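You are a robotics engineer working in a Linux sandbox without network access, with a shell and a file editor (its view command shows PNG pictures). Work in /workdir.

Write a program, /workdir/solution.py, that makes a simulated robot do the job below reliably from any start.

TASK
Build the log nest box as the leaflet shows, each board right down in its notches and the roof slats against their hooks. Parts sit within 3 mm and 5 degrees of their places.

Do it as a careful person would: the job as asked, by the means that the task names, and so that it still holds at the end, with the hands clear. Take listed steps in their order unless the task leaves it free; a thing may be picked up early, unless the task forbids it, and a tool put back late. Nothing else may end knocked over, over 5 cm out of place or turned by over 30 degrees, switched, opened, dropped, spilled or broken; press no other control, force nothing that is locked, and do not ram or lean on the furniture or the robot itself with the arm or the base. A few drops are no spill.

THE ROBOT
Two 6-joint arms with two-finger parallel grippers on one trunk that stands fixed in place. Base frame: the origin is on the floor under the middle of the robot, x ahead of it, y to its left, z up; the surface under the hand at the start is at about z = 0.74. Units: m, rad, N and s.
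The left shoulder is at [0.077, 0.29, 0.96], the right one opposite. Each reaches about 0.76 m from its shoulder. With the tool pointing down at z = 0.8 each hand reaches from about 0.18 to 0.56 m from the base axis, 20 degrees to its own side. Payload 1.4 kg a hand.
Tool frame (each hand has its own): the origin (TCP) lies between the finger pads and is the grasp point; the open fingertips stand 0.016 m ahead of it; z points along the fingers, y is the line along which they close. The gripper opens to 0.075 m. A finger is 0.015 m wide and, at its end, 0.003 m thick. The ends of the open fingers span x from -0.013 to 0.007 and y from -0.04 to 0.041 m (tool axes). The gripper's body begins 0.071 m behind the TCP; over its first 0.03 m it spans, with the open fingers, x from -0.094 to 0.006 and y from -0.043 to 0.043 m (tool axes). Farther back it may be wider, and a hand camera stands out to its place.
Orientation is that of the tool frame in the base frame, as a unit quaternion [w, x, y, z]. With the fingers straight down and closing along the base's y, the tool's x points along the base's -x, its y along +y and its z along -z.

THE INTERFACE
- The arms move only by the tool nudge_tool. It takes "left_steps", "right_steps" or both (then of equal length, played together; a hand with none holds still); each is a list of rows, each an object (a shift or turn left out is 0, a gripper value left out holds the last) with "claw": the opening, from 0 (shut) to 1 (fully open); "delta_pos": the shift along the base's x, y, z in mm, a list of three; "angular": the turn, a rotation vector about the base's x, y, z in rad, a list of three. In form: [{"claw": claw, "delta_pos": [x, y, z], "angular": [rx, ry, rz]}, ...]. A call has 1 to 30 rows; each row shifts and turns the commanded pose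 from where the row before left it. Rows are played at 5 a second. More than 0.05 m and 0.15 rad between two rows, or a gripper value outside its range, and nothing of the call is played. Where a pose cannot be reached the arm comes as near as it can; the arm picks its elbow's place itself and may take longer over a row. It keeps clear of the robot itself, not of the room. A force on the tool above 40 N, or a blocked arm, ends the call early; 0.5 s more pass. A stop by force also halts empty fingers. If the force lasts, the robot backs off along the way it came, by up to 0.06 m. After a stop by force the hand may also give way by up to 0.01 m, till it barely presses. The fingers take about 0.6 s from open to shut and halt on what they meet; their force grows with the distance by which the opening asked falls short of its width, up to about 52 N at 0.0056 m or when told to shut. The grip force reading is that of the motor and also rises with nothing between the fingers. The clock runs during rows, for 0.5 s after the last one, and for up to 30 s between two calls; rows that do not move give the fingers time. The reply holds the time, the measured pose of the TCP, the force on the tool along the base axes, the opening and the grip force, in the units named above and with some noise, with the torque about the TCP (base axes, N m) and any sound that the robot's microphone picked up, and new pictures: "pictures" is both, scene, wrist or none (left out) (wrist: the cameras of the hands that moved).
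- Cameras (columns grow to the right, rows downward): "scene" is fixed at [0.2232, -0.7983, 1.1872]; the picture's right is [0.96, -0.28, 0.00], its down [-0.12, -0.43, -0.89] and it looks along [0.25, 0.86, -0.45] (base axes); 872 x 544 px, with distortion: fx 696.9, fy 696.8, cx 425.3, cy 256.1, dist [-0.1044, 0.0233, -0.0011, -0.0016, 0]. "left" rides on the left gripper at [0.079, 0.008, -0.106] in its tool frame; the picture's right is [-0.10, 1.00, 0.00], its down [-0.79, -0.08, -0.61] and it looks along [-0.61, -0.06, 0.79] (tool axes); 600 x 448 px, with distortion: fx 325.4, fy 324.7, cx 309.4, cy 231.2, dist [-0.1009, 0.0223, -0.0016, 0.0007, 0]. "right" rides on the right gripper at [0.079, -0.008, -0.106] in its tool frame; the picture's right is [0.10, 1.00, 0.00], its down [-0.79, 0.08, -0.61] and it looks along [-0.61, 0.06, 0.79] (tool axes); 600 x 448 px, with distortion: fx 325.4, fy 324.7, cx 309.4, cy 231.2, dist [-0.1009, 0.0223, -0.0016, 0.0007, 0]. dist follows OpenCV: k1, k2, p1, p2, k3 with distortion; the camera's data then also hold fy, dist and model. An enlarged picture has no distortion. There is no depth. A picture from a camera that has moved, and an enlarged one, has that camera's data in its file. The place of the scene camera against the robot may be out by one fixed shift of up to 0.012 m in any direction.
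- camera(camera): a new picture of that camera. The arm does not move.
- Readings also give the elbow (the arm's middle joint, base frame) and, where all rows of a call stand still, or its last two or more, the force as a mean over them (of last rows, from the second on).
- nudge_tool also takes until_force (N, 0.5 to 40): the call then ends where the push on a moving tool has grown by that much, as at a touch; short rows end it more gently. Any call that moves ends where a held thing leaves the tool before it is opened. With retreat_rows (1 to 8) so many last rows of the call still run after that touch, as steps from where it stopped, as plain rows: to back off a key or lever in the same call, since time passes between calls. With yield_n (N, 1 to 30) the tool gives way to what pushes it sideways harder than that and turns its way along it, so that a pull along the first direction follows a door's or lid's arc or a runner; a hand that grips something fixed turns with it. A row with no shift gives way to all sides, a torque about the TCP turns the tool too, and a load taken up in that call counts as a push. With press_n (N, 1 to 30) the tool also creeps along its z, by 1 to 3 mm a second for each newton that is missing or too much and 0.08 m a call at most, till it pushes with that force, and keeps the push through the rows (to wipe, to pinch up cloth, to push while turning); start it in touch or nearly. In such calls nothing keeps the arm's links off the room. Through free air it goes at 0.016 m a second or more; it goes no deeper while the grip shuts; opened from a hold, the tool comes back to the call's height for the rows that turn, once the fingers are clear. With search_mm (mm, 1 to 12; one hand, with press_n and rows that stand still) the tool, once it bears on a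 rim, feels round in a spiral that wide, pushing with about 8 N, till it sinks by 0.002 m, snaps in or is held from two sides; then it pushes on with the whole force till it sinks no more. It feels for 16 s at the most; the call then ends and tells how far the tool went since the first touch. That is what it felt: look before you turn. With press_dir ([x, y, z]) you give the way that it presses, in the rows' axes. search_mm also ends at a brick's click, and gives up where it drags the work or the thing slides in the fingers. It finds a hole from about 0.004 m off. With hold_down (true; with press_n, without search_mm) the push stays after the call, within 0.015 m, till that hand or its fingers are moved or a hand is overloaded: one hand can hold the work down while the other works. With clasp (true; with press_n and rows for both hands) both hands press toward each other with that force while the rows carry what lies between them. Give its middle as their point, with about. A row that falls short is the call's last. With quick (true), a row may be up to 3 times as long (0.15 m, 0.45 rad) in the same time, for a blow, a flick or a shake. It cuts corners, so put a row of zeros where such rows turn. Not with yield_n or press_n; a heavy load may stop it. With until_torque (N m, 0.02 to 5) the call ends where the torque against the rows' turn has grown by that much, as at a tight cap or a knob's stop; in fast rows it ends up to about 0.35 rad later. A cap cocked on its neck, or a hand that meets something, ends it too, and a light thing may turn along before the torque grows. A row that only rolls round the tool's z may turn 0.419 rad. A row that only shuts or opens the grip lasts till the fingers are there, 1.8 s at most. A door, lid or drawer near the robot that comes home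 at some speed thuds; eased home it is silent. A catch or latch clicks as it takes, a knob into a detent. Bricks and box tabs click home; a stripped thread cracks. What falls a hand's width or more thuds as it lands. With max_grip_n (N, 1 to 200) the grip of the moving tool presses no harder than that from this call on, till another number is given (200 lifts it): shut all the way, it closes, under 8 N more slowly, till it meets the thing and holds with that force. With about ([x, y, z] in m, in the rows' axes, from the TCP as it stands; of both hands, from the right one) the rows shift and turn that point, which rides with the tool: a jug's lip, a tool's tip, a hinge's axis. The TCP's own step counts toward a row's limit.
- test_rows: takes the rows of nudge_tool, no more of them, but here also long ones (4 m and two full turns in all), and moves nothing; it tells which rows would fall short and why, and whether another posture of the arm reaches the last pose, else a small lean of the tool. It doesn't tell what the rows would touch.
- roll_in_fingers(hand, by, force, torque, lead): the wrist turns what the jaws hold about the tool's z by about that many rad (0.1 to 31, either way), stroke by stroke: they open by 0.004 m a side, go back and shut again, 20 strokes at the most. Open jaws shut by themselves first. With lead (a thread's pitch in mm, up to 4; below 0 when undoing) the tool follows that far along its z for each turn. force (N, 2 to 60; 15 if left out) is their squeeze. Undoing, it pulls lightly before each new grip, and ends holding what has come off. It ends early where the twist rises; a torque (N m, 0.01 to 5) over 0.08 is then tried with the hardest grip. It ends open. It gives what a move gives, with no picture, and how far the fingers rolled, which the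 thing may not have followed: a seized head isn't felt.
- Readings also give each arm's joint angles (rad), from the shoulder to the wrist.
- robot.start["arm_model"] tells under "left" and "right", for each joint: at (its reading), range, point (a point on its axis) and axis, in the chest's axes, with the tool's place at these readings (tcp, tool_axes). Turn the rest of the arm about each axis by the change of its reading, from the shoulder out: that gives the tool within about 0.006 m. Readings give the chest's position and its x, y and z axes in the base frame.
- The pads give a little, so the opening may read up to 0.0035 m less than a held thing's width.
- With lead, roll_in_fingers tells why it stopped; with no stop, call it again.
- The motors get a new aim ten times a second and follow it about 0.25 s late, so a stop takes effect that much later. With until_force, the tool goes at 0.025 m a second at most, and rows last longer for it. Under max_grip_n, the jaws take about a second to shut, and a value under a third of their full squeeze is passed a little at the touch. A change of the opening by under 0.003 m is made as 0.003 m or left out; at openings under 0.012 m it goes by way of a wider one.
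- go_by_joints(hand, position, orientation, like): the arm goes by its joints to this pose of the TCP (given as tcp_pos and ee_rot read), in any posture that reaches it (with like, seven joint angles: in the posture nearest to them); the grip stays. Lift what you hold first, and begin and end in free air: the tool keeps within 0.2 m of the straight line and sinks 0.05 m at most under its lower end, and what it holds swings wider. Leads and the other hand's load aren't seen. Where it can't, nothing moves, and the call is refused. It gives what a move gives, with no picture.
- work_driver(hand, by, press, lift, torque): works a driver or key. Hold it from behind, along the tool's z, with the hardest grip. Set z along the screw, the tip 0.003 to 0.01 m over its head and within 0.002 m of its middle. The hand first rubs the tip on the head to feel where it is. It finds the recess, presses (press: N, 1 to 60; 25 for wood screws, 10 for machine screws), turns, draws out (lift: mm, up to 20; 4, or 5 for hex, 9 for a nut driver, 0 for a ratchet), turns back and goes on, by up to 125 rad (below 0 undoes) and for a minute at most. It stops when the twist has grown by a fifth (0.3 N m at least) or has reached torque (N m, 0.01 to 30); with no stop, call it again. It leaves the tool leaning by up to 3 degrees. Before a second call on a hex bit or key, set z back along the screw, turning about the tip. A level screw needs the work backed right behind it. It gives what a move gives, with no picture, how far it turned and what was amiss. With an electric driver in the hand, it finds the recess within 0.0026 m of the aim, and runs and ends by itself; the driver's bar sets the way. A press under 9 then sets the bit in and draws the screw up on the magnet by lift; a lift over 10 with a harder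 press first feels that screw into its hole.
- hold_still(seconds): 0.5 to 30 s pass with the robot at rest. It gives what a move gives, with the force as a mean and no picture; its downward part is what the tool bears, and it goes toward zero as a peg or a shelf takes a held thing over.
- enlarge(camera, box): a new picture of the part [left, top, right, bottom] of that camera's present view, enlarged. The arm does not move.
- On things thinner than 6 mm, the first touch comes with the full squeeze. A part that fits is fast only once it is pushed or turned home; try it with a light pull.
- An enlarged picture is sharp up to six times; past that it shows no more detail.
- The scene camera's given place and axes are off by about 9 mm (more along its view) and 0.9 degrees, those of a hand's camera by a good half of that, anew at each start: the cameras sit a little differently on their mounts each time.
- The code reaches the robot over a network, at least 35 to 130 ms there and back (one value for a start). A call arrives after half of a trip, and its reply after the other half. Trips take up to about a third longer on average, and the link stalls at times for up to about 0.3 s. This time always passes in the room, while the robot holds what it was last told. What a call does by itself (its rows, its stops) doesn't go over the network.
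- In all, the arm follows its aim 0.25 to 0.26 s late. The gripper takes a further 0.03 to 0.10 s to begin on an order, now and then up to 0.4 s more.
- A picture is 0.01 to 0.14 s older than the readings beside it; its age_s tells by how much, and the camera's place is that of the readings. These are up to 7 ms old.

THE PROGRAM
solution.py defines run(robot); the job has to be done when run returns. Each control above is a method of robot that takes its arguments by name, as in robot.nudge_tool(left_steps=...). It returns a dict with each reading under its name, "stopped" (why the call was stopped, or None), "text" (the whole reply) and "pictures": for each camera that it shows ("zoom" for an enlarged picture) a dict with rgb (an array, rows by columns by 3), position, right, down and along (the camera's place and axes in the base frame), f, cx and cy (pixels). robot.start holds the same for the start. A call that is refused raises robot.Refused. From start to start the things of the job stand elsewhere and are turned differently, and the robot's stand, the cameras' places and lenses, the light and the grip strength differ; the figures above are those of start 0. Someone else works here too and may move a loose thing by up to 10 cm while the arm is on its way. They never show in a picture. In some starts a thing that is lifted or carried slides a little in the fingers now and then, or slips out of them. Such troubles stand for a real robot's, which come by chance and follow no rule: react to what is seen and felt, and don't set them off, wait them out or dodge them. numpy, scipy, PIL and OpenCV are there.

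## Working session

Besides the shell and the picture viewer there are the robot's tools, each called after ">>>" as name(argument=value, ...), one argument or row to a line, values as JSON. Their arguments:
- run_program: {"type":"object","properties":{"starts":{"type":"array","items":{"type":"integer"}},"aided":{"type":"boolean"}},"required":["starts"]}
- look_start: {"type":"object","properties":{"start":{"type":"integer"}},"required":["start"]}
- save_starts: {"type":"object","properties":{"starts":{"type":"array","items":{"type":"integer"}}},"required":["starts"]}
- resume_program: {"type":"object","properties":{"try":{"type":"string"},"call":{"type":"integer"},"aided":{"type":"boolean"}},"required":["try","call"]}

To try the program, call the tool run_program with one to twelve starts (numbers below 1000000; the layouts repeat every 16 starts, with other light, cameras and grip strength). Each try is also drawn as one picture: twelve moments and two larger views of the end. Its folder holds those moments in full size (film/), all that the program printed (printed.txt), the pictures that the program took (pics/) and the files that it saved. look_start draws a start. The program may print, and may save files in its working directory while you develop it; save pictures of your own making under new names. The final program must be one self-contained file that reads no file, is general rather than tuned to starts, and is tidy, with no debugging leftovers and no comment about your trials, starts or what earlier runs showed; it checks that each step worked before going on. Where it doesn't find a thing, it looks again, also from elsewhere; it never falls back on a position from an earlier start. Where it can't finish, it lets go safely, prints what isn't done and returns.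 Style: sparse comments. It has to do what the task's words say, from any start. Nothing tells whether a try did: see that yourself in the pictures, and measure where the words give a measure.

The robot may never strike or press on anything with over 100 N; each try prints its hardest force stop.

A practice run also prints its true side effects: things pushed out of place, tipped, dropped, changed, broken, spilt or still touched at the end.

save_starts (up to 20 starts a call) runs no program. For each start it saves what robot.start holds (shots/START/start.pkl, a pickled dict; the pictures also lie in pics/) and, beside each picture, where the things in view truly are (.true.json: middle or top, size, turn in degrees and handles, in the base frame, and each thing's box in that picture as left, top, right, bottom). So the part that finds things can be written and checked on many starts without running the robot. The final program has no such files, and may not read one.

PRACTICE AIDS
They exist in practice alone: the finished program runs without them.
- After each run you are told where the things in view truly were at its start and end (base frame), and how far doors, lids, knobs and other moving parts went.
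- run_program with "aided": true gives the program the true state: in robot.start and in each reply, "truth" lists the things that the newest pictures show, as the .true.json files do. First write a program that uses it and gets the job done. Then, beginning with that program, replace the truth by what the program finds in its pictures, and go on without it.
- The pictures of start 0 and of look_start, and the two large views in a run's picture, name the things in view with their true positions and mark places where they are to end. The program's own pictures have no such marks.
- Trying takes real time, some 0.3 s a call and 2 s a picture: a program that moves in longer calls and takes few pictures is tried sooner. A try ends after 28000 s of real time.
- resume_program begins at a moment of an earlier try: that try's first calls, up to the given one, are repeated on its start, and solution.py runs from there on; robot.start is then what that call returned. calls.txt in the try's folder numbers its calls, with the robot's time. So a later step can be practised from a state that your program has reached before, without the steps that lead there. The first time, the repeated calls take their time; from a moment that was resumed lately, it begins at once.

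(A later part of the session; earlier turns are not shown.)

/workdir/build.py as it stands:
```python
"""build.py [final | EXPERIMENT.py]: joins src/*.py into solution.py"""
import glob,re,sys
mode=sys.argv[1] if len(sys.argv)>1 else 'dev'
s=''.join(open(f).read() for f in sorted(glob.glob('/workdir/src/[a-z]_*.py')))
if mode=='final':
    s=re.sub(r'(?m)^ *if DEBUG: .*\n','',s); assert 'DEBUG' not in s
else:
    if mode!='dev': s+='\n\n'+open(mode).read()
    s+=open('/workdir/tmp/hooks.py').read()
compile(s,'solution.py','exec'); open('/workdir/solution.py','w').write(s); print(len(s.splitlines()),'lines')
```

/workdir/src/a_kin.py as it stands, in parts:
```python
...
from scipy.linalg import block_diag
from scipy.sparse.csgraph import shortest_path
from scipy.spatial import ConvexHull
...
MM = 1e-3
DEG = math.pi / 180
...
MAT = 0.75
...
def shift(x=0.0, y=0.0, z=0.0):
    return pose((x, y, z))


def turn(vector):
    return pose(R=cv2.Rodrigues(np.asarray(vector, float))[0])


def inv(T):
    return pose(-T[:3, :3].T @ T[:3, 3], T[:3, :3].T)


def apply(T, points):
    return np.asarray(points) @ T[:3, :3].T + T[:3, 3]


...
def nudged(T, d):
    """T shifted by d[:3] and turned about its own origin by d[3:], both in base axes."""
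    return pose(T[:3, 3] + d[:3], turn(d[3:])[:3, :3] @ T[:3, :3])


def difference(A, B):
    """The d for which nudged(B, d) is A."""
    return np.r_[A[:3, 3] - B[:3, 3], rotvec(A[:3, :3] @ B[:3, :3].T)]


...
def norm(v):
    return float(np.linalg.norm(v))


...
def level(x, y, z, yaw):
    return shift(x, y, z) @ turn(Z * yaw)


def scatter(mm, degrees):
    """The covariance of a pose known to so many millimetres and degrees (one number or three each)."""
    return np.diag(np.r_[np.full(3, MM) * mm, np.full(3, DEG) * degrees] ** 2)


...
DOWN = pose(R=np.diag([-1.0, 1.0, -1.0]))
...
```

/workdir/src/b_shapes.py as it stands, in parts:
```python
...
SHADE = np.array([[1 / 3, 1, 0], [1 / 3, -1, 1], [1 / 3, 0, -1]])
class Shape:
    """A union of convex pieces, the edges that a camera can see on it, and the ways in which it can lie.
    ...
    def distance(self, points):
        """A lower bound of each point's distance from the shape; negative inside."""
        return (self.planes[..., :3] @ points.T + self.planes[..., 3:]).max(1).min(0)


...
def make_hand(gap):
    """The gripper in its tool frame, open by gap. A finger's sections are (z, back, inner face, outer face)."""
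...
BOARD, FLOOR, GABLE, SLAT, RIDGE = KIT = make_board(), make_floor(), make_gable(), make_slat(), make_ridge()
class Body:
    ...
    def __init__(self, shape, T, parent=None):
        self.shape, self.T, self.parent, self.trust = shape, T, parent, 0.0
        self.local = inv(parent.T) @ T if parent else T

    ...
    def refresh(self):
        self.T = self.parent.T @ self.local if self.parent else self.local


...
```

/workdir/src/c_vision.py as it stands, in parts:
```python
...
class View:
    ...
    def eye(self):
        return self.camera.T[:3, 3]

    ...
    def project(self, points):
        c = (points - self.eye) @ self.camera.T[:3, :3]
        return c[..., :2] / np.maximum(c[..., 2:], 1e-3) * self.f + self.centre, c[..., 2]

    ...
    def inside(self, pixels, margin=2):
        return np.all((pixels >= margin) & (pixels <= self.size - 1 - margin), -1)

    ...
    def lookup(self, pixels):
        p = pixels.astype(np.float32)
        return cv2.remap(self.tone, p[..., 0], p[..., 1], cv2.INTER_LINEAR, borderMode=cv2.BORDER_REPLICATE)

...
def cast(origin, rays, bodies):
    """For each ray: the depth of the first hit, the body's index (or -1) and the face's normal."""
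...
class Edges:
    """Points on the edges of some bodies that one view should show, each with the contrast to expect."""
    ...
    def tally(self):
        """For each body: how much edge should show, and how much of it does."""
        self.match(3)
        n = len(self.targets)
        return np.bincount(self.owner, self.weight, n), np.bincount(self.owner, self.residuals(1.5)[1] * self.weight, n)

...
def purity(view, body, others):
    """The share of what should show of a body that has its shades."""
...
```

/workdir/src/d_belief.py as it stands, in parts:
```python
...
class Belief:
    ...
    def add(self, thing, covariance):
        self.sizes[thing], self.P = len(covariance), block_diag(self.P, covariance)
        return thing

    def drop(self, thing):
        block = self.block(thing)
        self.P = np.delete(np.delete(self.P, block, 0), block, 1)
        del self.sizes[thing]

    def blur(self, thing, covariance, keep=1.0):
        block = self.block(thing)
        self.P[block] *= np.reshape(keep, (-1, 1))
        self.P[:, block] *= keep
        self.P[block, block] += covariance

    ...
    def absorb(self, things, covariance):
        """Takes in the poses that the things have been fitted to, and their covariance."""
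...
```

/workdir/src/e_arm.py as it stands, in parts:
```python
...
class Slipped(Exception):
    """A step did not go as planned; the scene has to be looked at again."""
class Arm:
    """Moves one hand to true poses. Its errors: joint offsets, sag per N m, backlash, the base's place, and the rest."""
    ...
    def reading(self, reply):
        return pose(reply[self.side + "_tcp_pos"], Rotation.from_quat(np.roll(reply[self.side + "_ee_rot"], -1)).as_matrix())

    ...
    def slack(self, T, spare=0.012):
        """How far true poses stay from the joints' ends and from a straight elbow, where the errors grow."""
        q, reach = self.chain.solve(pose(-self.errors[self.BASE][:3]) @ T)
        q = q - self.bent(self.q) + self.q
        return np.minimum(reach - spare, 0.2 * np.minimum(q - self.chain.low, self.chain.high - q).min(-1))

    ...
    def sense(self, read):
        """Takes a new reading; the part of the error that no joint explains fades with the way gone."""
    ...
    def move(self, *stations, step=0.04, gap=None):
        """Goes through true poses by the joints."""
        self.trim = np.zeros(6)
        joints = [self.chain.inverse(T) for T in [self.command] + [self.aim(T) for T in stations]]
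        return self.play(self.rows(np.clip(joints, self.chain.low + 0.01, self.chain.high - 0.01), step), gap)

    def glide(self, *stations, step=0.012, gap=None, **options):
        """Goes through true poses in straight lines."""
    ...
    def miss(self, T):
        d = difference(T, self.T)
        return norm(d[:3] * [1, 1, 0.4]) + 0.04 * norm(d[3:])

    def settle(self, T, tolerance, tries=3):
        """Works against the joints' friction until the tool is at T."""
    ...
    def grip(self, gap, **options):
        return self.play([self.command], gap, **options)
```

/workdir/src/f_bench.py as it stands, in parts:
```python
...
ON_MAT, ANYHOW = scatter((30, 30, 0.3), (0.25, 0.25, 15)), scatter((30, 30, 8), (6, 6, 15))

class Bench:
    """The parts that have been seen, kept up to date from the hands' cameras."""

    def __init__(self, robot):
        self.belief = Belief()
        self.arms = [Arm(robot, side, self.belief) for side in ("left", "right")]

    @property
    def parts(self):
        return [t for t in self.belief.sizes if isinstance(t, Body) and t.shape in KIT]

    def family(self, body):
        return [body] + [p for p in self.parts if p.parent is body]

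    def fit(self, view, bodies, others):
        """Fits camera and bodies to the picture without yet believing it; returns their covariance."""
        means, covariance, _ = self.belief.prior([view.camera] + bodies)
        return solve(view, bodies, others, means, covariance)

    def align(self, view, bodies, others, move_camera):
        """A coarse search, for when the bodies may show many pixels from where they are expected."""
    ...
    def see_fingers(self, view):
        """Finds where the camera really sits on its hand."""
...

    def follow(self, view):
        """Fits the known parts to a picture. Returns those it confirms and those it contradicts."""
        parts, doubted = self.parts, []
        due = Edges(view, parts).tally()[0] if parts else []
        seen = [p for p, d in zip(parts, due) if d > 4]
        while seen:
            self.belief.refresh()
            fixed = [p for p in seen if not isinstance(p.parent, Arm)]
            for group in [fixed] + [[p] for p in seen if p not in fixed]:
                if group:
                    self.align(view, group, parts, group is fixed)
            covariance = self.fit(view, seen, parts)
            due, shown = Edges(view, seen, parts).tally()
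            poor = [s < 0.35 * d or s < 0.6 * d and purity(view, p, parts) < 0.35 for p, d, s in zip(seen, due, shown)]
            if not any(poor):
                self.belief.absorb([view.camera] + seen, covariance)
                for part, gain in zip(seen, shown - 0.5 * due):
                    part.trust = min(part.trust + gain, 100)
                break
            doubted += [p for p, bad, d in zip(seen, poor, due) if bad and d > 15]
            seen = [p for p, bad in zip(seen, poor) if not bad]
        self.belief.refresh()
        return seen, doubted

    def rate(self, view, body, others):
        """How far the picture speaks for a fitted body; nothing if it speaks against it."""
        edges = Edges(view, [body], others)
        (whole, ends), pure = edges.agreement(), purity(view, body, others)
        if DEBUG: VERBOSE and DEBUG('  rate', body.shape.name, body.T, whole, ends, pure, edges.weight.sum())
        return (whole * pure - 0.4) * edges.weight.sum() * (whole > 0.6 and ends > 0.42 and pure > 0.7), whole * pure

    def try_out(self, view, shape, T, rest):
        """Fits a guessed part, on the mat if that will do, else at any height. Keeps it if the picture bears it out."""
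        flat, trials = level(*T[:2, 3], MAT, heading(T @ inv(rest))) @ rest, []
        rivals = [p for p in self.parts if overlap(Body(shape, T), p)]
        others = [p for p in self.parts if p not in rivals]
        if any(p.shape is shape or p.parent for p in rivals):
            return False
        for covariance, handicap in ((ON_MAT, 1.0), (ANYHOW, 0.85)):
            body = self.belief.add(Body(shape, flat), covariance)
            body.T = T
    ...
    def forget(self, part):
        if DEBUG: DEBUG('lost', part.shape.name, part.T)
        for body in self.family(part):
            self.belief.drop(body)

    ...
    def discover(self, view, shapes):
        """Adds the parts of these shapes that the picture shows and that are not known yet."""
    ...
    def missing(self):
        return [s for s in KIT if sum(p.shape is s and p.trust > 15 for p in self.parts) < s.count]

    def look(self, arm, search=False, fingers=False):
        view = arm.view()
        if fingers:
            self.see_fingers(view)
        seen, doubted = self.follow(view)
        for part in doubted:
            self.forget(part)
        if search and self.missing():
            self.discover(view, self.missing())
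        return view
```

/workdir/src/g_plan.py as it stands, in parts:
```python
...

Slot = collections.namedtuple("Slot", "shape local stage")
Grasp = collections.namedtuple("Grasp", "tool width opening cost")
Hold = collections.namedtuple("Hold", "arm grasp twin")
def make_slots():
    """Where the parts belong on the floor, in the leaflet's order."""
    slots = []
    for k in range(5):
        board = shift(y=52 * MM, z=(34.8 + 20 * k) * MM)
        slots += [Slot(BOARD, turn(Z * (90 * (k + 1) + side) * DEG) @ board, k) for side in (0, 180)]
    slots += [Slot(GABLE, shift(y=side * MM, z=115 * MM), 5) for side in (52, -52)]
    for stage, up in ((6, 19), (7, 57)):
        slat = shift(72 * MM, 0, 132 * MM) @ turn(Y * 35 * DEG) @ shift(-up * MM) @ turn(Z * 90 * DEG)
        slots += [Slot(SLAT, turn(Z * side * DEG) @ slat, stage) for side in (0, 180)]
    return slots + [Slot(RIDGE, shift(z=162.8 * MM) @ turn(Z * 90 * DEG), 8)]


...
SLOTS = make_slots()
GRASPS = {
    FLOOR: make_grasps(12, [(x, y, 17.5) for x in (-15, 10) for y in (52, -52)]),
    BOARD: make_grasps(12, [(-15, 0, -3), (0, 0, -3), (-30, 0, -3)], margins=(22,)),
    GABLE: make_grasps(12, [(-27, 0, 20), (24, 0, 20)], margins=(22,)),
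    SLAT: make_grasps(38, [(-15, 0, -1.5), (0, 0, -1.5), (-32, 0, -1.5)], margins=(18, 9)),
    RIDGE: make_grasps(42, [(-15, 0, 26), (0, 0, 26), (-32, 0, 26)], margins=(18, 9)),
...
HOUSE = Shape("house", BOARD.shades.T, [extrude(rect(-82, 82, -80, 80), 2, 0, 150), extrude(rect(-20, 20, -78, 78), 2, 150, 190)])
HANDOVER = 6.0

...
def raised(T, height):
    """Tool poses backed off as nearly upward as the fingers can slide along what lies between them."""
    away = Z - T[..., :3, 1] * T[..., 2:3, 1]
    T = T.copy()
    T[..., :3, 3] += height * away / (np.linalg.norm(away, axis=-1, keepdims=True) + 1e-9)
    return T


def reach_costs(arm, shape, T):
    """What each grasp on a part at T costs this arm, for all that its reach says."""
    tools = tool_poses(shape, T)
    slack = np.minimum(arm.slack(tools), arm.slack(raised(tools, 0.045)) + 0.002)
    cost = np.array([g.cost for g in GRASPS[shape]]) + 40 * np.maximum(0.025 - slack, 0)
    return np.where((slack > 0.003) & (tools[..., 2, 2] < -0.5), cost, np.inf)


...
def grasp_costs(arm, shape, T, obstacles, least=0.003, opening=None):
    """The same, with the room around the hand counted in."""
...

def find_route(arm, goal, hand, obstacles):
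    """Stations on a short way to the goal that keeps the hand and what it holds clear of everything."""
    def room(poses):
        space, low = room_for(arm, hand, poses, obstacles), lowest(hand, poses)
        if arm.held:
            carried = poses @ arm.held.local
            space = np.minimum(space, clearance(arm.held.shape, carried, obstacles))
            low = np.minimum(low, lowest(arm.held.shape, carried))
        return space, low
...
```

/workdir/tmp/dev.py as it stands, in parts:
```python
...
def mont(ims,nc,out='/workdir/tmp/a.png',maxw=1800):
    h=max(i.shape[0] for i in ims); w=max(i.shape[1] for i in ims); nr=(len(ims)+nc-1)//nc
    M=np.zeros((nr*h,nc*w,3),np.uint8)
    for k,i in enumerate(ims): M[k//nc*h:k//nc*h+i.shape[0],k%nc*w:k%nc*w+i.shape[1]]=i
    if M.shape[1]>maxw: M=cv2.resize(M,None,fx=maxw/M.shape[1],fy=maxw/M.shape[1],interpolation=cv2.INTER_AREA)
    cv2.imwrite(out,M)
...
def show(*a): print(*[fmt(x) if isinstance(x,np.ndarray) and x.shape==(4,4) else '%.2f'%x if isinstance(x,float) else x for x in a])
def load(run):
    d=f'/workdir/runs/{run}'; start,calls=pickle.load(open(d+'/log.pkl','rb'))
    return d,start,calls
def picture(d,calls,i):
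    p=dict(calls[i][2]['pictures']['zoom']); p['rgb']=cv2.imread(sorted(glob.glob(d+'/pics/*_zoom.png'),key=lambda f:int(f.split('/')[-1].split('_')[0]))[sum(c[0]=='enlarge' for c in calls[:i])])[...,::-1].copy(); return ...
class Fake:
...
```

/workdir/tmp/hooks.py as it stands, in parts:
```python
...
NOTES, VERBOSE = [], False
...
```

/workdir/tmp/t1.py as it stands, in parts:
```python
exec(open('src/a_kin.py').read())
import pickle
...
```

View /workdir/start0/pics/000_scene.png

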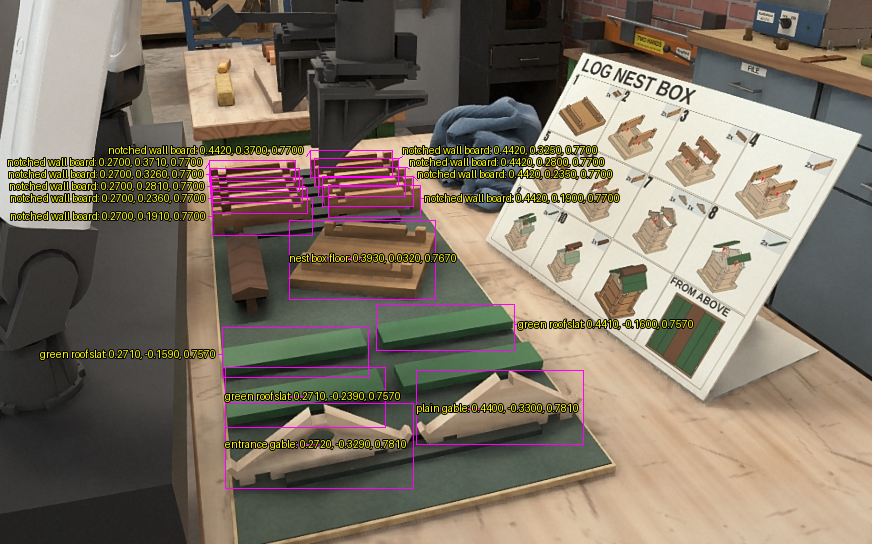

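```bash
cd /workdir && python - <<'EOF'
import re
s=open('src/f_bench.py').read()
s=s.replace('''        self.arms = [Arm(robot, side, self.belief) for side in ("left", "right")]
''','''        self.arms = [Arm(robot, side, self.belief) for side in ("left", "right")]
        self.votes = np.zeros(len(CELLS))
''')
s=s.replace('''

class Bench:''','''
CELL, CORNER, SPAN = 0.005, np.array([0.1, -0.45]), (120, 180)
CELLS = np.c_[CORNER + CELL * (np.indices(SPAN).reshape(2, -1).T + 0.5), np.full(np.prod(SPAN), MAT)]


class Bench:''')
s=s.replace('''    def family(self, body):''','''    def other(self, arm):
        return self.arms[arm is self.arms[0]]

    def surroundings(self, view):
        return self.parts + [self.other(view.camera.parent).hand]

    def attach(self, part, parent, local, covariance):
        """From now on the part rides on this parent, or on nothing."""
        self.belief.drop(part)
        part.parent, part.local = parent, local
        self.belief.add(part, covariance)
        self.belief.refresh()

    def family(self, body):''')
a=s.index('    def follow(self, view):'); b=s.index('    def rate(self')
s=s[:a]+'''    def follow(self, view):
        """Fits the known parts to a picture. Returns those it confirms and those it contradicts."""
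        parts, others, doubted = self.parts, self.surroundings(view), []
        due = Edges(view, parts, others).tally()[0] if parts else []
        seen = [p for p, d in zip(parts, due) if d > 4]
        while seen:
            self.belief.refresh()
            fixed = [p for p in seen if not isinstance(p.parent, Arm)]
            for group in [fixed] + [[p] for p in seen if p not in fixed]:
                if group:
                    self.align(view, group, others, group is fixed)
            covariance = self.fit(view, seen, others)
            leads = [p.parent if p.buried else p for p in seen]
            due, shown = np.array(Edges(view, seen, others).tally()) @ [[a is b for a in leads] for b in leads]
            if DEBUG: VERBOSE and DEBUG('  follow', *['%s %.0f/%.0f' % (p.shape.name[-5:], s, d) for p, d, s in zip(seen, due, shown)])
            poor = [s < 0.35 * d or s < 0.6 * d and purity(view, p, others) < 0.35 for p, d, s in zip(leads, due, shown)]
            if not any(poor):
                self.belief.absorb([view.camera] + seen, covariance)
                for part, gain in zip(seen, shown - 0.5 * due):
                    part.trust = min(part.trust + gain, 100)
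                break
            doubted += [p for p, bad, d in zip(leads, poor, due) if bad and d > 15]
            seen = [p for p, bad in zip(seen, poor) if not bad]
        self.belief.refresh()
        return seen, list(dict.fromkeys(doubted))

    def refind(self, view, part):
        """Looks for a part near where it was thought to be."""
        family, others, before = self.family(part), self.surroundings(view), self.belief.P.copy()
        self.belief.blur(part, scatter((8, 8, 0.1), (0.1, 0.1, 6)) if part.shape is FLOOR and not part.parent else scatter(7, 6))
        self.align(view, family, others, False)
        covariance = self.fit(view, family, others)
        due, shown = np.sum(Edges(view, family, others).tally(), 1)
        found = shown > 0.6 * due + 3 and purity(view, part, others) > 0.6
        if DEBUG: DEBUG('  refind', part.shape.name, part.T, shown, due, found)
        if found:
            self.belief.absorb([view.camera] + family, covariance)
        else:
            self.belief.P = before
        self.belief.refresh()
        return found

'''+s[b:]
a=s.index('    def look(self')
s=s[:a]+'''    def chart(self, view):
        """Notes where the picture shows bare mat."""
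        pixels, depth = view.project(CELLS)
        shown = np.flatnonzero(view.inside(pixels) & (depth > 0) & (np.linalg.norm(CELLS - view.eye, axis=1) < 0.5))
        shown = shown[cast(view.eye, CELLS[shown] - view.eye, self.surroundings(view) + view.riders)[1] < 0]
        if len(shown):
            bare = np.all(np.abs(view.lookup(pixels[shown][None])[0] @ SHADE) < [0.9, 0.035, 0.035], 1)
            self.votes[shown] += np.where(bare, 1, -1) * (0.3 / depth[shown]) ** 2

    def bare(self, points, lifted):
        """Whether these points are over bare mat, once a part has been lifted off it."""
        under = lifted.shape.distance(apply(inv(lifted.T), CELLS + 0.005 * Z)) < 0.012
        free = cv2.medianBlur(((self.votes > 0) | under).reshape(SPAN).astype(np.uint8), 3)
        return free[tuple(np.moveaxis(((points[..., :2] - CORNER) / CELL).astype(int).clip(0, np.subtract(SPAN, 1)), -1, 0))] > 0

    def look(self, arm, search=False, fingers=False):
        """Takes a picture and brings all up to date. Returns the parts that it confirms."""
        view = arm.view()
        if fingers:
            self.see_fingers(view)
        seen, doubted = self.follow(view)
        for part in doubted:
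            if part in self.parts and self.refind(view, part):
                seen += self.family(part)
            elif part.parent or len(self.family(part)) > 1:
                part.doubts += 1
            else:
                self.forget(part)
                search = True
        for part in seen:
            part.doubts = 0
        if search:
            self.discover(view, self.missing())
            self.chart(view)
        return seen
'''
open('src/f_bench.py','w').write(s)
s=open('src/b_shapes.py').read()
s=s.replace('''        self.shape, self.T, self.parent, self.trust = shape, T, parent, 0.0
''','''        self.shape, self.T, self.parent = shape, T, parent
        self.trust, self.doubts, self.buried = 0.0, 0, False
''')
open('src/b_shapes.py','w').write(s)
s=open('src/a_kin.py').read()
s=s.replace('from scipy.sparse','from scipy.optimize import linear_sum_assignment\nfrom scipy.sparse')
open('src/a_kin.py','w').write(s)
s=open('src/g_plan.py').read()
s=s.replace('''def find_route(''','''def transfer_costs(picks, places):
    """The cost of bringing each part to each slot, from each arm's costs by grasp at both ends."""
    direct = [(a[:, None] + b[..., None, :, :]).min(-1) for a, b in zip(picks, places)]
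    passed = [a.min(-1)[:, None] + b.min(-1)[..., None, :] + HANDOVER for a, b in zip(picks, places[::-1])]
    return np.minimum(np.min(direct + passed, 0), HOPELESS)


def site_costs(arms, sites, parts):
    """How awkward the building would be with the floor at each of these sites."""
    total = np.zeros(len(sites))
    for shape in (BOARD, GABLE, SLAT, RIDGE):
        some = [p for p in parts if p.shape is shape]
        if not some:
            continue
        slots = sites[:, None] @ np.array([s.local for s in SLOTS if s.shape is shape])
        picks = [reach_costs(arm, shape, np.array([p.T for p in some])).min(-2) for arm in arms]
        places = [np.concatenate([reach_costs(arm, shape, c).min(-2) for c in np.array_split(slots, 1 + len(slots) // 40)])
                  for arm in arms]
        total += [c[linear_sum_assignment(c)].sum() for c in transfer_costs(picks, places)]
        for part in some:
            points = apply(part.T, np.outer((-0.05, 0, 0.05), X))[None] - sites[:, None, :3, 3]
            room = np.linalg.norm(np.maximum(np.abs(points @ sites[:, :3, :2]) - FLOOR.high[:2], 0), axis=2).min(1)
            total += 8 * (np.maximum((0.045 if shape is BOARD else 0.075) - room, 0) / 0.025) ** 2
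    return total


def find_route(''')
s=s.replace('HANDOVER = 6.0','HANDOVER, HOPELESS = 6.0, 40.0')
s=re.sub(r'HOUSE = Shape.*\n','',s)
open('src/g_plan.py','w').write(s)
EOF
cat > src/h_build.py <<'EOF'


# ---------------------------------------------------------------- the job

HOVER, ENTRY = 0.045, 0.025
LOOKOUTS = [(0.30, 0.12, 0.97, -25, 0), (0.42, 0.16, 0.97, -40, -10), (0.44, 0.36, 0.97, 20, -10), (0.26, 0.36, 0.97, 0, 0)]
REST = (0.22, 0.5, 0.97, 45, 0)


def stance(arm, x, y, z, yaw, lean):
    return level(x, arm.sign * y, z, arm.sign * yaw * DEG) @ DOWN @ turn(Y * lean * DEG)


def misfit(part, slot):
    """How a part on the floor is off its slot, in the slot's axes, and the twin pose that it is nearest to."""
    errors = [difference(inv(slot.local) @ part.local @ twin, np.eye(4)) for twin in part.shape.twins]
    k = np.argmin([norm(e[3:]) for e in errors])
    return errors[k], part.shape.twins[k]


def sits(part, slot):
    error = misfit(part, slot)[0]
    return part.shape is slot.shape and norm(error[:3]) < 0.0028 and norm(error[3:]) < 4 * DEG


class Builder:
    def __init__(self, robot):
        self.bench = Bench(robot)
        self.arms, self.belief, self.look = self.bench.arms, self.bench.belief, self.bench.look

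    @property
    def floor(self):
        return max((p for p in self.bench.parts if p.shape is FLOOR), key=lambda p: p.trust, default=None)

    def sitting(self, slot):
        return next((p for p in self.bench.family(self.floor)[1:] if sits(p, slot)), None) if self.floor else None

    def open_slots(self):
        return [slot for slot in SLOTS if not self.sitting(slot)]

    def loose(self):
        placed = [self.sitting(slot) for slot in SLOTS]
        return [p for p in self.bench.parts if p.shape is not FLOOR and p not in placed and p.trust > 15]

    def obstacles(self, arm, *apart):
        return [p for p in self.bench.parts if p is not arm.held and p not in apart] + [self.bench.other(arm).hand]

    def travel(self, arm, goal, gap=None):
        hand = make_hand(round(max(arm.gap, gap or 0) / MM))
        stopped = arm.move(*find_route(arm, goal, hand, self.obstacles(arm)), gap=gap)
        if arm.held:
            self.belief.blur(arm.held, scatter((2, 0.1, 2), (0.3, 3, 0.2)))
            self.check_hold(arm)
        if stopped:
            raise Slipped(f"the {arm.side} arm was stopped: {stopped}")

    def park(self, arm):
        if norm(arm.T[:3, 3] - stance(arm, *REST)[:3, 3]) > 0.03:
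            self.travel(arm, stance(arm, *REST))

    def survey(self, lookouts):
        for arm in self.arms:
            self.park(self.bench.other(arm))
            for lookout in lookouts:
                self.travel(arm, stance(arm, *lookout))
                self.look(arm, search=True, fingers=True)

    def check_hold(self, arm):
        if arm.gap < arm.width - 0.005:
            part, arm.held = arm.held, None
            self.bench.forget(part)
            raise Slipped(f"a {part.shape.name} slipped out of the {arm.side} hand")

    def take(self, hold, part):
        arm, grasp, twin = hold
        self.park(self.bench.other(arm))
        planned = part.T @ twin @ grasp.tool
        self.travel(arm, raised(planned, HOVER), grasp.opening)
        seen = self.look(arm)
        tool = part.T @ twin @ grasp.tool
        if DEBUG: DEBUG('take', arm.side, part.shape.name, part.T, 'tool', tool, 'moved', difference(tool, planned)[:3] / MM)
        if part not in seen or norm(difference(tool, planned)[:3]) > 0.012:
            raise Slipped(f"the {part.shape.name} is not where it was")
        arm.glide(raised(tool, 0.03), tool)
        arm.settle(tool, 0.002, 2)
        if arm.miss(tool) > 0.005:
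            arm.glide(raised(tool, HOVER))
            raise Slipped(f"the fingers did not get round the {part.shape.name}")
        error = difference(inv(arm.T) @ part.T @ twin, inv(grasp.tool))
        arm.grip(0)
        if DEBUG: DEBUG('  gap', arm.gap / MM, error[:3] / MM, error[3:] / DEG)
        if not -0.004 < arm.gap - grasp.width < 0.003:
            arm.grip(grasp.opening)
            arm.glide(raised(tool, HOVER))
            raise Slipped(f"the fingers missed the {part.shape.name}")
        local = nudged(inv(grasp.tool), error * [1, 0, 1, 0.3, 1, 0])
        self.bench.attach(part, arm, local, scatter((1.5, 0.3, 1.5), (1, 1.5, 0.4)))
        arm.held, arm.width = part, arm.gap
        arm.glide(raised(tool, HOVER))
        self.check_hold(arm)

    def release(self, arm, parent, margin, covariance):
        part, arm.held = arm.held, None
        self.bench.attach(part, parent, inv(parent.T) @ part.T if parent else part.T, covariance)
        arm.grip(arm.width + margin)
        arm.glide(raised(arm.T, HOVER))
        return part

    def set_down(self, arm, T):
        """Stands what the hand holds on the mat."""
        tool = T @ inv(arm.held.local)
        self.travel(arm, raised(tool, HOVER))
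        arm.glide(raised(tool, 0.015))
        arm.glide(raised(tool, -0.002), step=0.006)
        self.check_hold(arm)
        part = self.release(arm, None, 0.02, ON_MAT / 25)
        part.local = T
        self.belief.refresh()
        self.look(arm)
        if DEBUG: DEBUG('set down', part.T, T)

    def site_floor(self):
        """Moves the floor to where both arms can build on it, unless it lies well enough."""
        floor, parts = self.floor, self.loose()
        grid = itertools.product(np.arange(0.27, 0.5, 0.015), np.arange(-0.12, 0.13, 0.015), np.arange(0, 180, 10) * DEG)
        sites = np.array([level(x, y, MAT, yaw) for x, y, yaw in grid])
        footprint = np.c_[np.mgrid[-0.085:0.085:18j, -0.085:0.085:18j].reshape(2, -1).T, np.zeros(18 * 18)]
        sites = sites[self.bench.bare(footprint @ sites[:, :3, :3].transpose(0, 2, 1) + sites[:, None, :3, 3], floor).all(1)]
        sites = np.concatenate([[floor.T], sites[::1 + len(sites) // 400]])
        picks = [grasp_costs(arm, FLOOR, floor.T, self.obstacles(arm, floor)[:-1]) for arm in self.arms]
        places = [reach_costs(arm, FLOOR, sites) for arm in self.arms]
        ways = np.array([a[:, None] + b[:, None] for a, b in zip(picks, places)]).swapaxes(0, 1)
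        costs = site_costs(self.arms, sites, parts) + np.r_[0, 3 + 0.5 * ways[1:].min((1, 2, 3, 4))]
        best = costs.argmin()
        if DEBUG: DEBUG('sites', len(sites), floor.T, costs[0], sites[best], costs[best])
        if best:
            a, pick, place, g = np.unravel_index(ways[best].argmin(), ways[best].shape)
            self.take(Hold(self.arms[a], GRASPS[FLOOR][g], FLOOR.twins[pick]), floor)
            self.set_down(self.arms[a], sites[best] @ FLOOR.twins[place])

    def choose(self, slots):
        """The next slot to fill, the part for it, and each arm's costs of picking and placing it."""
        slots = [s for s in slots if s.shape is slots[0].shape]
        shape, stage, floor = slots[0].shape, slots[0].stage, self.floor
        parts = [p for p in self.loose() if p.shape is shape]
        if not parts:
            raise Slipped(f"no {shape.name} was found")
        picks = [np.array([grasp_costs(arm, shape, p.T, self.obstacles(arm, p)[:-1]) for p in parts]) for arm in self.arms]
        places = [np.array([grasp_costs(arm, shape, floor.T @ s.local, self.bench.family(floor)) if s.stage == stage
                            else reach_costs(arm, shape, floor.T @ s.local) for s in slots]) for arm in self.arms]
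        near = np.array([max(0.4 - norm(p.T[:2, 3] - floor.T[:2, 3]), 0) for p in parts])
        costs = transfer_costs([c.min(1) for c in picks], [c.min(1) for c in places])
        pairs = zip(*linear_sum_assignment(costs + np.outer(near, [2 * s.stage - 20 for s in slots])))
        pairs = [(i, j) for i, j in pairs if slots[j].stage == stage and costs[i, j] < HOPELESS]
        if not pairs:
            raise Slipped(f"no {shape.name} can be brought to its place")
        i, j = max(pairs, key=lambda pair: near[pair[0]])
        if DEBUG: DEBUG('choose', shape.name, stage, costs[i, j])
        return slots[j], parts[i], [c[i] for c in picks], [c[j] for c in places]

    def place(self, arm, slot):
        part, floor = arm.held, self.floor
        seat = slot.local @ shift(y=slot.spare)
        tools = floor.T @ seat @ part.shape.twins @ inv(part.local)
        twin = part.shape.twins[np.argmax(np.minimum(arm.slack(tools), arm.slack(raised(tools, HOVER))) - (tools[:, 2, 2] > -0.4))]

        def tool(height):
            return raised(floor.T @ seat @ twin @ inv(part.local), height)

        self.travel(arm, tool(HOVER))
        self.look(arm)
        for attempt in range(5):
            arm.glide(tool(ENTRY))
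            seen = self.look(arm)
            if DEBUG: DEBUG('  entry', part in seen, floor in seen, 'off', difference(arm.T, tool(ENTRY))[:3] / MM)
            arm.settle(tool(ENTRY), 0.001)
            arm.glide(tool(-0.004), step=0.008)
            self.check_hold(arm)
            self.belief.blur(part, scatter((1, 0.1, 1), (0.3, 1.5, 0.2)))
            self.belief.blur(floor, scatter((1, 1, 0), (0, 0, 0.5)))
            self.look(arm)
            error = difference(inv(floor.T @ seat @ twin) @ part.T, np.eye(4))
            if DEBUG: DEBUG('  down', error[:3] / MM, error[3:] / DEG, arm.force)
            if error[2] + 0.05 * abs(error[4]) < 0.004:
                break
        else:
            arm.glide(tool(HOVER))
            raise Slipped(f"the {part.shape.name} would not go down")
        self.release(arm, floor, 0.009 if part.shape is SLAT else 0.016, scatter(1.5, 1.5))
        self.belief.blur(floor, scatter((1, 1, 0), (0, 0, 0.5)))
        self.look(arm)
        error, twin = misfit(part, slot)
        if DEBUG: DEBUG('  placed', error[:3] / MM, error[3:] / DEG, part.doubts, floor.T)
        if sits(part, slot) and part.shape in (BOARD, GABLE):
            self.bench.attach(part, floor, slot.local @ twin, scatter(0.4, 0.3))
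            for lower in SLOTS:
                if lower.stage < slot.stage and self.sitting(lower):
                    self.sitting(lower).buried = True

    def step(self):
        slot, part, picks, places = self.choose(self.open_slots())
        direct = np.array([a + b.min(0) for a, b in zip(picks, places)])
        a, twin, g = np.unravel_index(direct.argmin(), direct.shape)
        if not np.isfinite(direct.min()):
            raise RuntimeError("handover needed")
        self.take(Hold(self.arms[a], GRASPS[part.shape][g], part.shape.twins[twin]), part)
        self.place(self.arms[a], slot)


def run(robot):
    builder = Builder(robot)
    for arm in builder.arms:
        builder.look(arm, fingers=True)
    builder.survey(LOOKOUTS)
    if DEBUG: DEBUG('survey', *[s.name for s in builder.bench.missing()])
    builder.site_floor()
    troubles = 0
    while builder.open_slots() and troubles < 3:
        try:
            builder.step()
        except Slipped as trouble:
            print(trouble)
            if DEBUG: DEBUG('TROUBLE', trouble)
            troubles += 1
            if any(arm.held for arm in builder.arms):
                return
EOF
python - <<'EOF'
s=open('/workdir/src/g_plan.py').read()
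s=s.replace('Slot = collections.namedtuple("Slot", "shape local stage")','Slot = collections.namedtuple("Slot", "shape local stage spare", defaults=[0.0])')
s=s.replace('''    for stage, up in ((6, 19), (7, 57)):''','''    for stage, up, spare in ((6, 19, 1.5), (7, 57, 7)):''')
s=s.replace('''turn(Z * side * DEG) @ slat, stage) for''','''turn(Z * side * DEG) @ slat, stage, spare * MM) for''')
open('/workdir/src/g_plan.py','w').write(s)
EOF
cat > tmp/t34.py <<'EOF'
exec(open('/workdir/tmp/dev.py').read())
ims=[]
for run_ in sys.argv[1:]:
    d,start,calls=load(run_); f=Fake(start); J=Builder(f); B=J.bench
    t=time.time()
    for i,c in enumerate(calls):
        if c[0]=='enlarge':
            f.pic=picture(d,calls,i); arm=B.arms[c[1]['camera']=='right']; B.look(arm,True,True)
        elif isinstance(c[2],dict):
            for arm in B.arms: arm.sense(arm.reading(c[2]))
    t1=time.time()
    DEBUG=show
    J.take=lambda *a:None; J.set_down=lambda *a:None
    J.site_floor(); DEBUG=None
    show(run_,[s.name for s in B.missing()],t1-t,time.time()-t1)
    im=(B.bare(CELLS,J.floor).reshape(SPAN)*120+60*(B.votes>0).reshape(SPAN)+40*(B.votes==0).reshape(SPAN)).astype(np.uint8)
    ims.append(cv2.cvtColor(cv2.resize(im[::-1,::-1],None,fx=2,fy=2,interpolation=0),cv2.COLOR_GRAY2BGR))
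mont(ims,3)
EOF
OMP_NUM_THREADS=1 python tmp/t34.py 007_start0 008_start17 008_start18 008_start19 008_start22 008_start23
```

```text
sites 271 (393.3 35.8 749.9 | -25.4 tilt 0.0) 6.30 (405.0 45.0 750.0 | 80.0 tilt 0.0) 3.00
007_start0 ['gable', 'roof slat'] 12.59 0.91
sites 339 (441.6 -8.7 749.9 | -86.5 tilt 0.1) 11.95 (405.0 -15.0 750.0 | 100.0 tilt 0.0) 9.74
008_start17 ['wall board', 'ridge'] 16.68 0.89
sites 259 (430.7 -95.2 749.9 | -168.5 tilt 0.1) 96.29 (435.0 -75.0 750.0 | 100.0 tilt 0.0) 11.56
008_start18 ['gable'] 27.91 0.82
sites 167 (400.2 12.7 749.9 | 88.6 tilt 0.1) 12.63 (390.0 0.0 750.0 | 160.0 tilt 0.0) 7.76
008_start19 ['wall board', 'gable'] 29.18 0.51
sites 139 (470.2 -40.8 749.9 | -47.8 tilt 0.1) 40.63 (480.0 0.0 750.0 | 70.0 tilt 0.0) 22.17
008_start22 [] 24.52 0.41
sites 315 (410.0 -0.9 749.9 | 91.0 tilt 0.0) 9.02 (410.0 -0.9 749.9 | 91.0 tilt 0.0) 9.02
008_start23 [] 18.90 0.75
```

View /workdir/tmp/a.png

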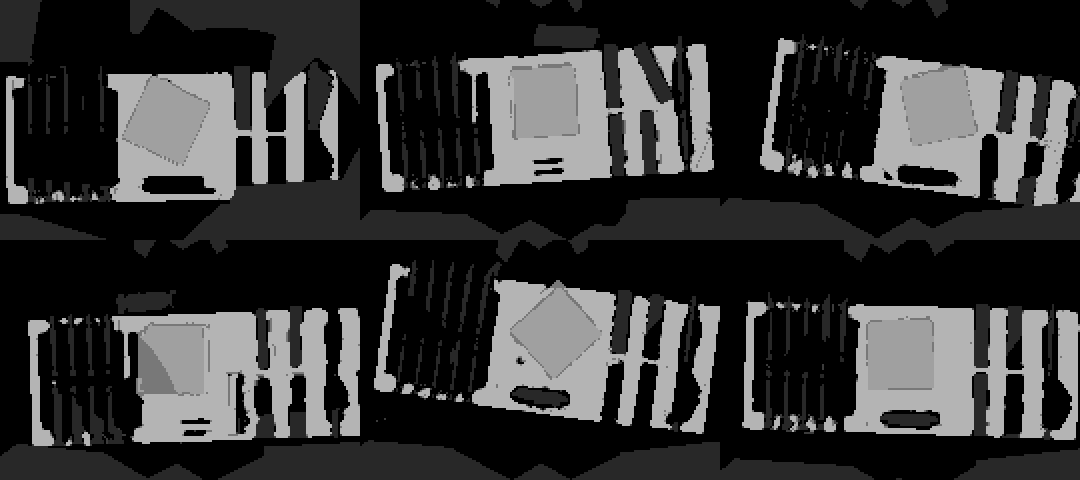

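```bash
cd /workdir && sed -i 's/sites\[:, None, :3, 3\], floor).all(1)\]/sites[:, None, :3, 3], floor).mean(1) > 0.988]/' src/h_build.py && python build.py
```

```text
1533 lines
```

>>> run_program(
  starts=[0,23],
)

```text
start 0: the program ran to its end; ended at 98 s after 77 calls; force stops 0; side effects: nest wall01 is still touched; picture: runs/012_start0/film.png
truly, at the start (base frame, m): nest box floor middle [0.393, 0.032, 0.767], turned -26.0 degrees; notched wall board middle [0.27, 0.191, 0.77], turned 0.0 degrees; notched wall board middle [0.442, 0.19, 0.77], turned 0.0 degrees; notched wall board middle [0.27, 0.236, 0.77], turned 0.0 degrees; notched wall board middle [0.442, 0.235, 0.77], turned 0.0 degrees; notched wall board middle [0.27, 0.281, 0.77], turned 0.0 degrees; notched wall board middle [0.442, 0.28, 0.77], turned 0.0 degrees; notched wall board middle [0.27, 0.326, 0.77], turned 0.0 degrees; notched wall board middle [0.442, 0.325, 0.77], turned 0.0 degrees; notched wall board middle [0.27, 0.371, 0.77], turned 0.0 degrees; notched wall board middle [0.442, 0.37, 0.77], turned 0.0 degrees; entrance gable middle [0.272, -0.329, 0.781], turned 0.0 degrees; plain gable middle [0.44, -0.33, 0.781], turned 0.0 degrees; green roof slat middle [0.271, -0.159, 0.757], turned -90.0 degrees; green roof slat middle [0.441, -0.16, 0.757], turned -90.0 degrees; green roof slat middle [0.271, -0.239, 0.757], turned -90.0 degrees
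truly, at the end (base frame, m): nest box floor middle [0.408, 0.043, 0.767], turned -100.0 degrees; notched wall board middle [0.27, 0.191, 0.77], turned 0.0 degrees; notched wall board middle [0.399, -0.01, 0.831], turned -11.0 degrees; notched wall board middle [0.27, 0.236, 0.77], turned 0.0 degrees; notched wall board middle [0.442, 0.235, 0.77], turned 0.0 degrees; notched wall board middle [0.27, 0.281, 0.77], turned 0.0 degrees; notched wall board middle [0.442, 0.28, 0.77], turned 0.0 degrees; notched wall board middle [0.27, 0.326, 0.77], turned 0.0 degrees; notched wall board middle [0.442, 0.325, 0.77], turned 0.0 degrees; notched wall board middle [0.27, 0.371, 0.77], turned 0.0 degrees; notched wall board middle [0.442, 0.37, 0.77], turned 0.0 degrees; entrance gable middle [0.272, -0.329, 0.781], turned 0.0 degrees; plain gable middle [0.44, -0.33, 0.781], turned 0.0 degrees; green roof slat middle [0.271, -0.159, 0.757], turned -90.0 degrees; green roof slat middle [0.441, -0.16, 0.757], turned -90.0 degrees; green roof slat middle [0.271, -0.239, 0.757], turned -90.0 degrees
the wall board would not go down
calls 77, real 229 s, in calls 208 s

start 23: the program ran to its end; ended at 176 s after 136 calls; force stops 0; side effects: none; picture: runs/012_start23/film.png
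truly, at the start (base frame, m): nest box floor middle [0.414, 0.0, 0.767], turned 91.0 degrees; notched wall board middle [0.299, 0.153, 0.77], turned -2.0 degrees; notched wall board middle [0.471, 0.146, 0.77], turned -2.0 degrees; notched wall board middle [0.301, 0.198, 0.77], turned -2.0 degrees; notched wall board middle [0.473, 0.191, 0.77], turned -2.0 degrees; notched wall board middle [0.303, 0.243, 0.77], turned -2.0 degrees; notched wall board middle [0.475, 0.236, 0.77], turned -2.0 degrees; notched wall board middle [0.305, 0.288, 0.77], turned -2.0 degrees; notched wall board middle [0.476, 0.281, 0.77], turned -2.0 degrees; notched wall board middle [0.306, 0.333, 0.77], turned -2.0 degrees; notched wall board middle [0.478, 0.326, 0.77], turned -2.0 degrees; entrance gable middle [0.282, -0.367, 0.781], turned -2.0 degrees; plain gable middle [0.45, -0.373, 0.781], turned -2.0 degrees; green roof slat middle [0.287, -0.197, 0.757], turned -92.0 degrees; green roof slat middle [0.457, -0.204, 0.757], turned -92.0 degrees; green roof slat middle [0.284, -0.277, 0.757], turned -92.0 degrees
truly, at the end (base frame, m): nest box floor middle [0.414, 0.0, 0.767], turned 91.0 degrees; notched wall board middle [0.415, -0.052, 0.785], turned 1.0 degrees; notched wall board middle [0.414, 0.052, 0.785], turned 1.0 degrees; notched wall board middle [0.362, -0.001, 0.805], turned -89.0 degrees; notched wall board middle [0.466, 0.0, 0.805], turned -89.0 degrees; notched wall board middle [0.303, 0.243, 0.77], turned -2.0 degrees; notched wall board middle [0.414, 0.052, 0.825], turned 1.0 degrees; notched wall board middle [0.305, 0.288, 0.77], turned -2.0 degrees; notched wall board middle [0.476, 0.281, 0.77], turned -2.0 degrees; notched wall board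 middle [0.306, 0.333, 0.77], turned -2.0 degrees; notched wall board middle [0.478, 0.326, 0.77], turned -2.0 degrees; entrance gable middle [0.282, -0.367, 0.781], turned -2.0 degrees; plain gable middle [0.45, -0.373, 0.781], turned -2.0 degrees; green roof slat middle [0.287, -0.197, 0.757], turned -92.0 degrees; green roof slat middle [0.457, -0.204, 0.757], turned -92.0 degrees; green roof slat middle [0.284, -0.277, 0.757], turned -92.0 degrees
the fingers did not get round the wall board
the fingers did not get round the wall board
the fingers did not get round the wall board
calls 136, real 375 s, in calls 349 s
```

```bash
cd /workdir && grep -v found runs/012_start0/notes.txt | cut -c1-200; grep -v found runs/012_start23/notes.txt | cut -c1-200
```

```text
 20 survey
 20 sites 240 (391.0 36.4 749.9 | -25.7 tilt 0.0) 13.09 (405.0 45.0 750.0 | 80.0 tilt 0.0) 5.81
 23 take left floor (391.0 36.3 749.8 | -25.7 tilt 0.1) tool (398.9 90.3 783.4 | 154.3 tilt 10.0) moved [ 0.   -0.08 -0.  ]
 24    settle [ 1.72  0.38  3.52 -0.21 -0.23  0.07]
 25    settle [ 1.55  0.01  2.43 -0.2  -0.23 -0.03]
 27   gap 11.80 [-0.72 -1.02 -0.16] [ 0.05 -0.08  0.09]
 34 set down (405.8 46.6 750.0 | -100.0 tilt 0.0) (405.0 45.0 750.0 | -100.0 tilt 0.0)
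 34 choose wall board 0 0.00
 36 take left wall board (438.7 194.5 769.7 | -179.6 tilt 0.1) tool (422.4 194.4 782.8 | -179.6 tilt 9.9) moved [ 0.32 -0.3   0.02]
 37    settle [ 0.46 -0.82  2.51 -0.25 -0.41 -0.04]
 38   gap 11.40 [1.01 0.9  2.48] [-0.26  0.41  0.  ]
 43   entry True True off [0.29 2.9  2.06]
 44    settle [-0.02  2.57  2.5   0.23 -0.05  0.11]
 45    settle [-0.01  1.7   0.61  0.35  0.05  0.11]
 46    settle [-0.32  1.1  -0.33  0.29  0.16  0.01]
 49   down [ 1.57 -0.19  7.99] [-0.09 -0.29  0.13] [-5.7  3.3  5.4]
 51   entry True True off [-0.04 -0.2  -9.04]
 52    settle [-0.79  0.06 -8.19  0.25  0.61  0.15]
 53    settle [-0.41 -0.25 -1.87 -0.04  0.19  0.06]
 54    settle [-0.2  -0.27 -0.07 -0.04  0.2   0.03]
 56   down [ 4.41 -2.87 18.9 ] [-1.02 -0.43 -0.18] [ 4.8 -2.6  7.1]
 58   entry True True off [-1.29  0.08 -4.8 ]
 59    settle [-0.   -0.29 -2.06 -0.05  0.34 -0.25]
 60    settle [-0.2  -0.3  -1.55 -0.03  0.44 -0.25]
 61    settle [-0.3  -0.13 -0.05 -0.03  0.44 -0.27]
 63   down [ 3.2  -3.33 19.08] [-0.86 -0.31 -0.38] [ 3.4 -2.4  9.9]
 65   entry True True off [-1.42  0.02 -3.15]
 66    settle [ 0.11 -0.56  0.94 -0.03  0.37 -0.08]
 68   down [ 3.62 -3.29 19.08] [-0.74 -0.29 -0.19] [ 1.  -1.2  7.3]
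 70   entry True True off [-1.12 -0.45 -0.72]
 71    settle [-1.38 -0.32 -0.04  0.14  0.48  0.06]
 72    settle [-1.17 -0.21 -0.14  0.14  0.49  0.01]
 73    settle [-1.12 -0.16  0.06  0.12  0.49  0.09]
 76   down [ 3.96 -3.8  19.15] [-0.8  -0.24 -0.04] [-0.9  0.3  9.4]
 77 TROUBLE the wall board would not go down
 18   refind gable (643.5 -287.9 752.6 | -8.0 tilt 4.4) 8.18 23.17 False
 18 lost gable (639.9 -287.8 750.4 | -12.8 tilt 1.7)
 20 survey
 20 sites 232 (412.6 -2.8 749.9 | -89.2 tilt 0.1) 9.02 (412.6 -2.8 749.9 | -89.2 tilt 0.1) 9.02
 20 choose wall board 0 0.00
 23 take left wall board (470.4 143.1 769.8 | -2.2 tilt 0.1) tool (454.1 143.7 782.8 | 177.9 tilt 10.0) moved [ 0.03 -0.17 -0.02]
 24    settle [ 1.47  0.95  3.63 -0.04 -0.23  0.38]
 25    settle [ 1.16  0.46  2.2  -0.04 -0.34  0.26]
 26   gap 11.40 [ 1.61 -0.56  2.04] [0.02 0.34 0.26]
 31   entry True True off [-0.87  0.04  1.61]
 32    settle [-1.09  0.18  0.79 -0.28 -0.08  0.39]
 33    settle [-0.48  0.72  0.67  0.08  0.04  0.06]
 35   down [ 1.11 -0.19 -0.1 ] [ 0.   -0.21 -0.18] [-0.7  0.8  1.4]
 38   placed [ 0.92 -0.29 -0.18] [-0.14 -0.18 -0.17] 0 (412.7 -2.8 749.9 | -89.2 tilt 0.0)
 38 choose wall board 0 0.00
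 40 take left wall board (298.4 149.6 769.9 | 177.9 tilt 0.0) tool (282.1 150.2 782.9 | 177.9 tilt 10.0) moved [ 0.07  0.01 -0.01]
 41    settle [ 0.1  -0.25  1.18 -0.08 -0.4  -0.14]
 42   gap 11.20 [0.43 0.3  1.23] [-0.09  0.4  -0.13]
 47   entry True True off [-0.28  1.44  0.55]
 48    settle [-0.44  1.3   0.53  0.23  0.08  0.14]
 49    settle [-0.72  0.83  0.61  0.13  0.07  0.14]
 50    settle [ 0.45  0.11  0.26  0.13 -0.03  0.  ]
 52   down [ 1.16 -0.18 -0.37] [-0.17 -0.24  0.06] [ 1.8 -1.   2.4]
 55   placed [-0.97  0.3  -0.32] [0.4  0.29 0.01] 0 (412.6 -3.0 749.9 | -89.2 tilt 0.0)
 55 choose wall board 1 0.20
 57 take left wall board (472.0 188.1 769.8 | 177.9 tilt 0.0) tool (452.9 188.8 782.4 | 177.9 tilt 20.0) moved [-0.04 -0.11  0.01]
 58    settle [-0.29 -0.84  2.    0.17 -0.13  0.16]
 59   gap 11.40 [0.48 0.75 2.  ] [0.22 0.12 0.1 ]
 64   entry True True off [0.29 0.76 2.6 ]
 65    settle [ 0.06  0.83  2.89 -0.25 -0.06  0.26]
 66    settle [ 0.27  0.67  0.41 -0.1  -0.03  0.41]
 67    settle [-0.17  0.12 -1.65  0.15  0.3  -0.04]
 69   down [-0.04  0.74  1.97] [-0.34  0.62 -0.25] [-0.3 -0.3  2.3]
 72   placed [-0.42  0.38  1.59] [-0.44  0.31 -0.26] 0 (412.6 -3.1 749.9 | -89.2 tilt 0.1)
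 72 choose wall board 1 0.00
 74 take left wall board (300.0 194.6 769.9 | -2.1 tilt 0.0) tool (283.7 195.2 782.9 | 177.9 tilt 10.0) moved [0.05 0.   0.  ]
 75    settle [ 0.07 -2.37  0.83 -0.41  0.03 -0.26]
 76    settle [ 0.07 -0.16  0.34 -0.12 -0.1   0.21]
 77   gap 11.20 [0.17 0.13 0.34] [-0.08  0.11  0.23]
 82   entry True True off [-0.65 -0.13  1.35]
 83    settle [-0.77  0.26  0.82  0.38 -0.22  0.29]
 84    settle [-0.53 -0.58  0.43  0.12 -0.   -0.24]
 86   down [ 2.62  0.11 10.05] [-0.09 -0.1  -0.18] [-0.4  0.   9.6]
 88   entry True True off [-0.24 -0.09 -8.37]
 89    settle [-0.02 -0.33 -5.17  0.13  0.28  0.12]
 90    settle [-0.59  0.78 -4.01  0.2   0.37  0.07]
 91    settle [-0.88  0.38 -1.97  0.11  0.27  0.07]
 94   down [0.55 0.68 3.24] [ 0.23 -0.39 -0.11] [-0.1  0.6  2. ]
 97   placed [ 0.49 -0.54  1.82] [ 0.51 -0.39 -0.12] 0 (412.6 -2.8 749.9 | -89.3 tilt 0.1)
 97 choose wall board 2 0.00
 99 take left wall board (473.4 233.2 769.8 | -2.1 tilt 0.0) tool (457.1 233.8 782.8 | 177.9 tilt 10.0) moved [-0.16  0.06  0.01]
100    settle [ 0.88 -2.83  1.13 -0.35 -0.27 -0.15]
101    settle [ 0.19 -2.08  0.47 -0.25 -0.16 -0.03]
103   gap 11.20 [-1.07  1.68 -0.39] [-0.16  0.16 -0.2 ]
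108   entry True True off [ 1.36 -0.36  1.1 ]
109    settle [ 1.22 -0.87  0.1   0.19  0.03  0.11]
110    settle [ 0.86 -0.03 -0.17  0.07  0.14  0.08]
112   down [ 0.94 -0.56  0.29] [-0.14  0.03 -0.02] [-0.1  0.8  2.7]
115   placed [ 0.77 -0.71  0.35] [-0.35 -0.02 -0.03] 0 (412.4 -2.7 749.9 | -89.2 tilt 0.1)
115 choose wall board 2 0.20
117 take left wall board (301.4 239.7 769.9 | -2.1 tilt 0.0) tool (282.4 240.5 782.4 | 177.9 tilt 20.0) moved [-0.    0.01  0.03]
119    settle [ 0.73 -1.12 13.98  0.05 -0.09  0.16]
120    settle [ 0.73 -1.12 13.98  0.05 -0.09  0.16]
122 TROUBLE the fingers did not get round the wall board
122 choose wall board 2 0.20
124 take left wall board (301.4 239.7 769.9 | -2.1 tilt 0.1) tool (282.4 240.4 782.4 | 177.9 tilt 20.0) moved [-0.01 -0.02  0.01]
126    settle [ 0.44  0.92 13.52  0.12 -0.23  0.08]
127    settle [ 0.44  0.92 13.52  0.12 -0.23  0.08]
129 TROUBLE the fingers did not get round the wall board
129 choose wall board 2 0.20
131 take left wall board (301.4 239.7 769.9 | -2.1 tilt 0.1) tool (282.4 240.4 782.4 | 177.9 tilt 20.0) moved [0.01 0.   0.01]
133    settle [-0.73 -1.31 13.73 -0.08  0.14  0.15]
134    settle [-0.73 -1.31 13.73 -0.08  0.14  0.15]
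136 TROUBLE the fingers did not get round the wall board
```

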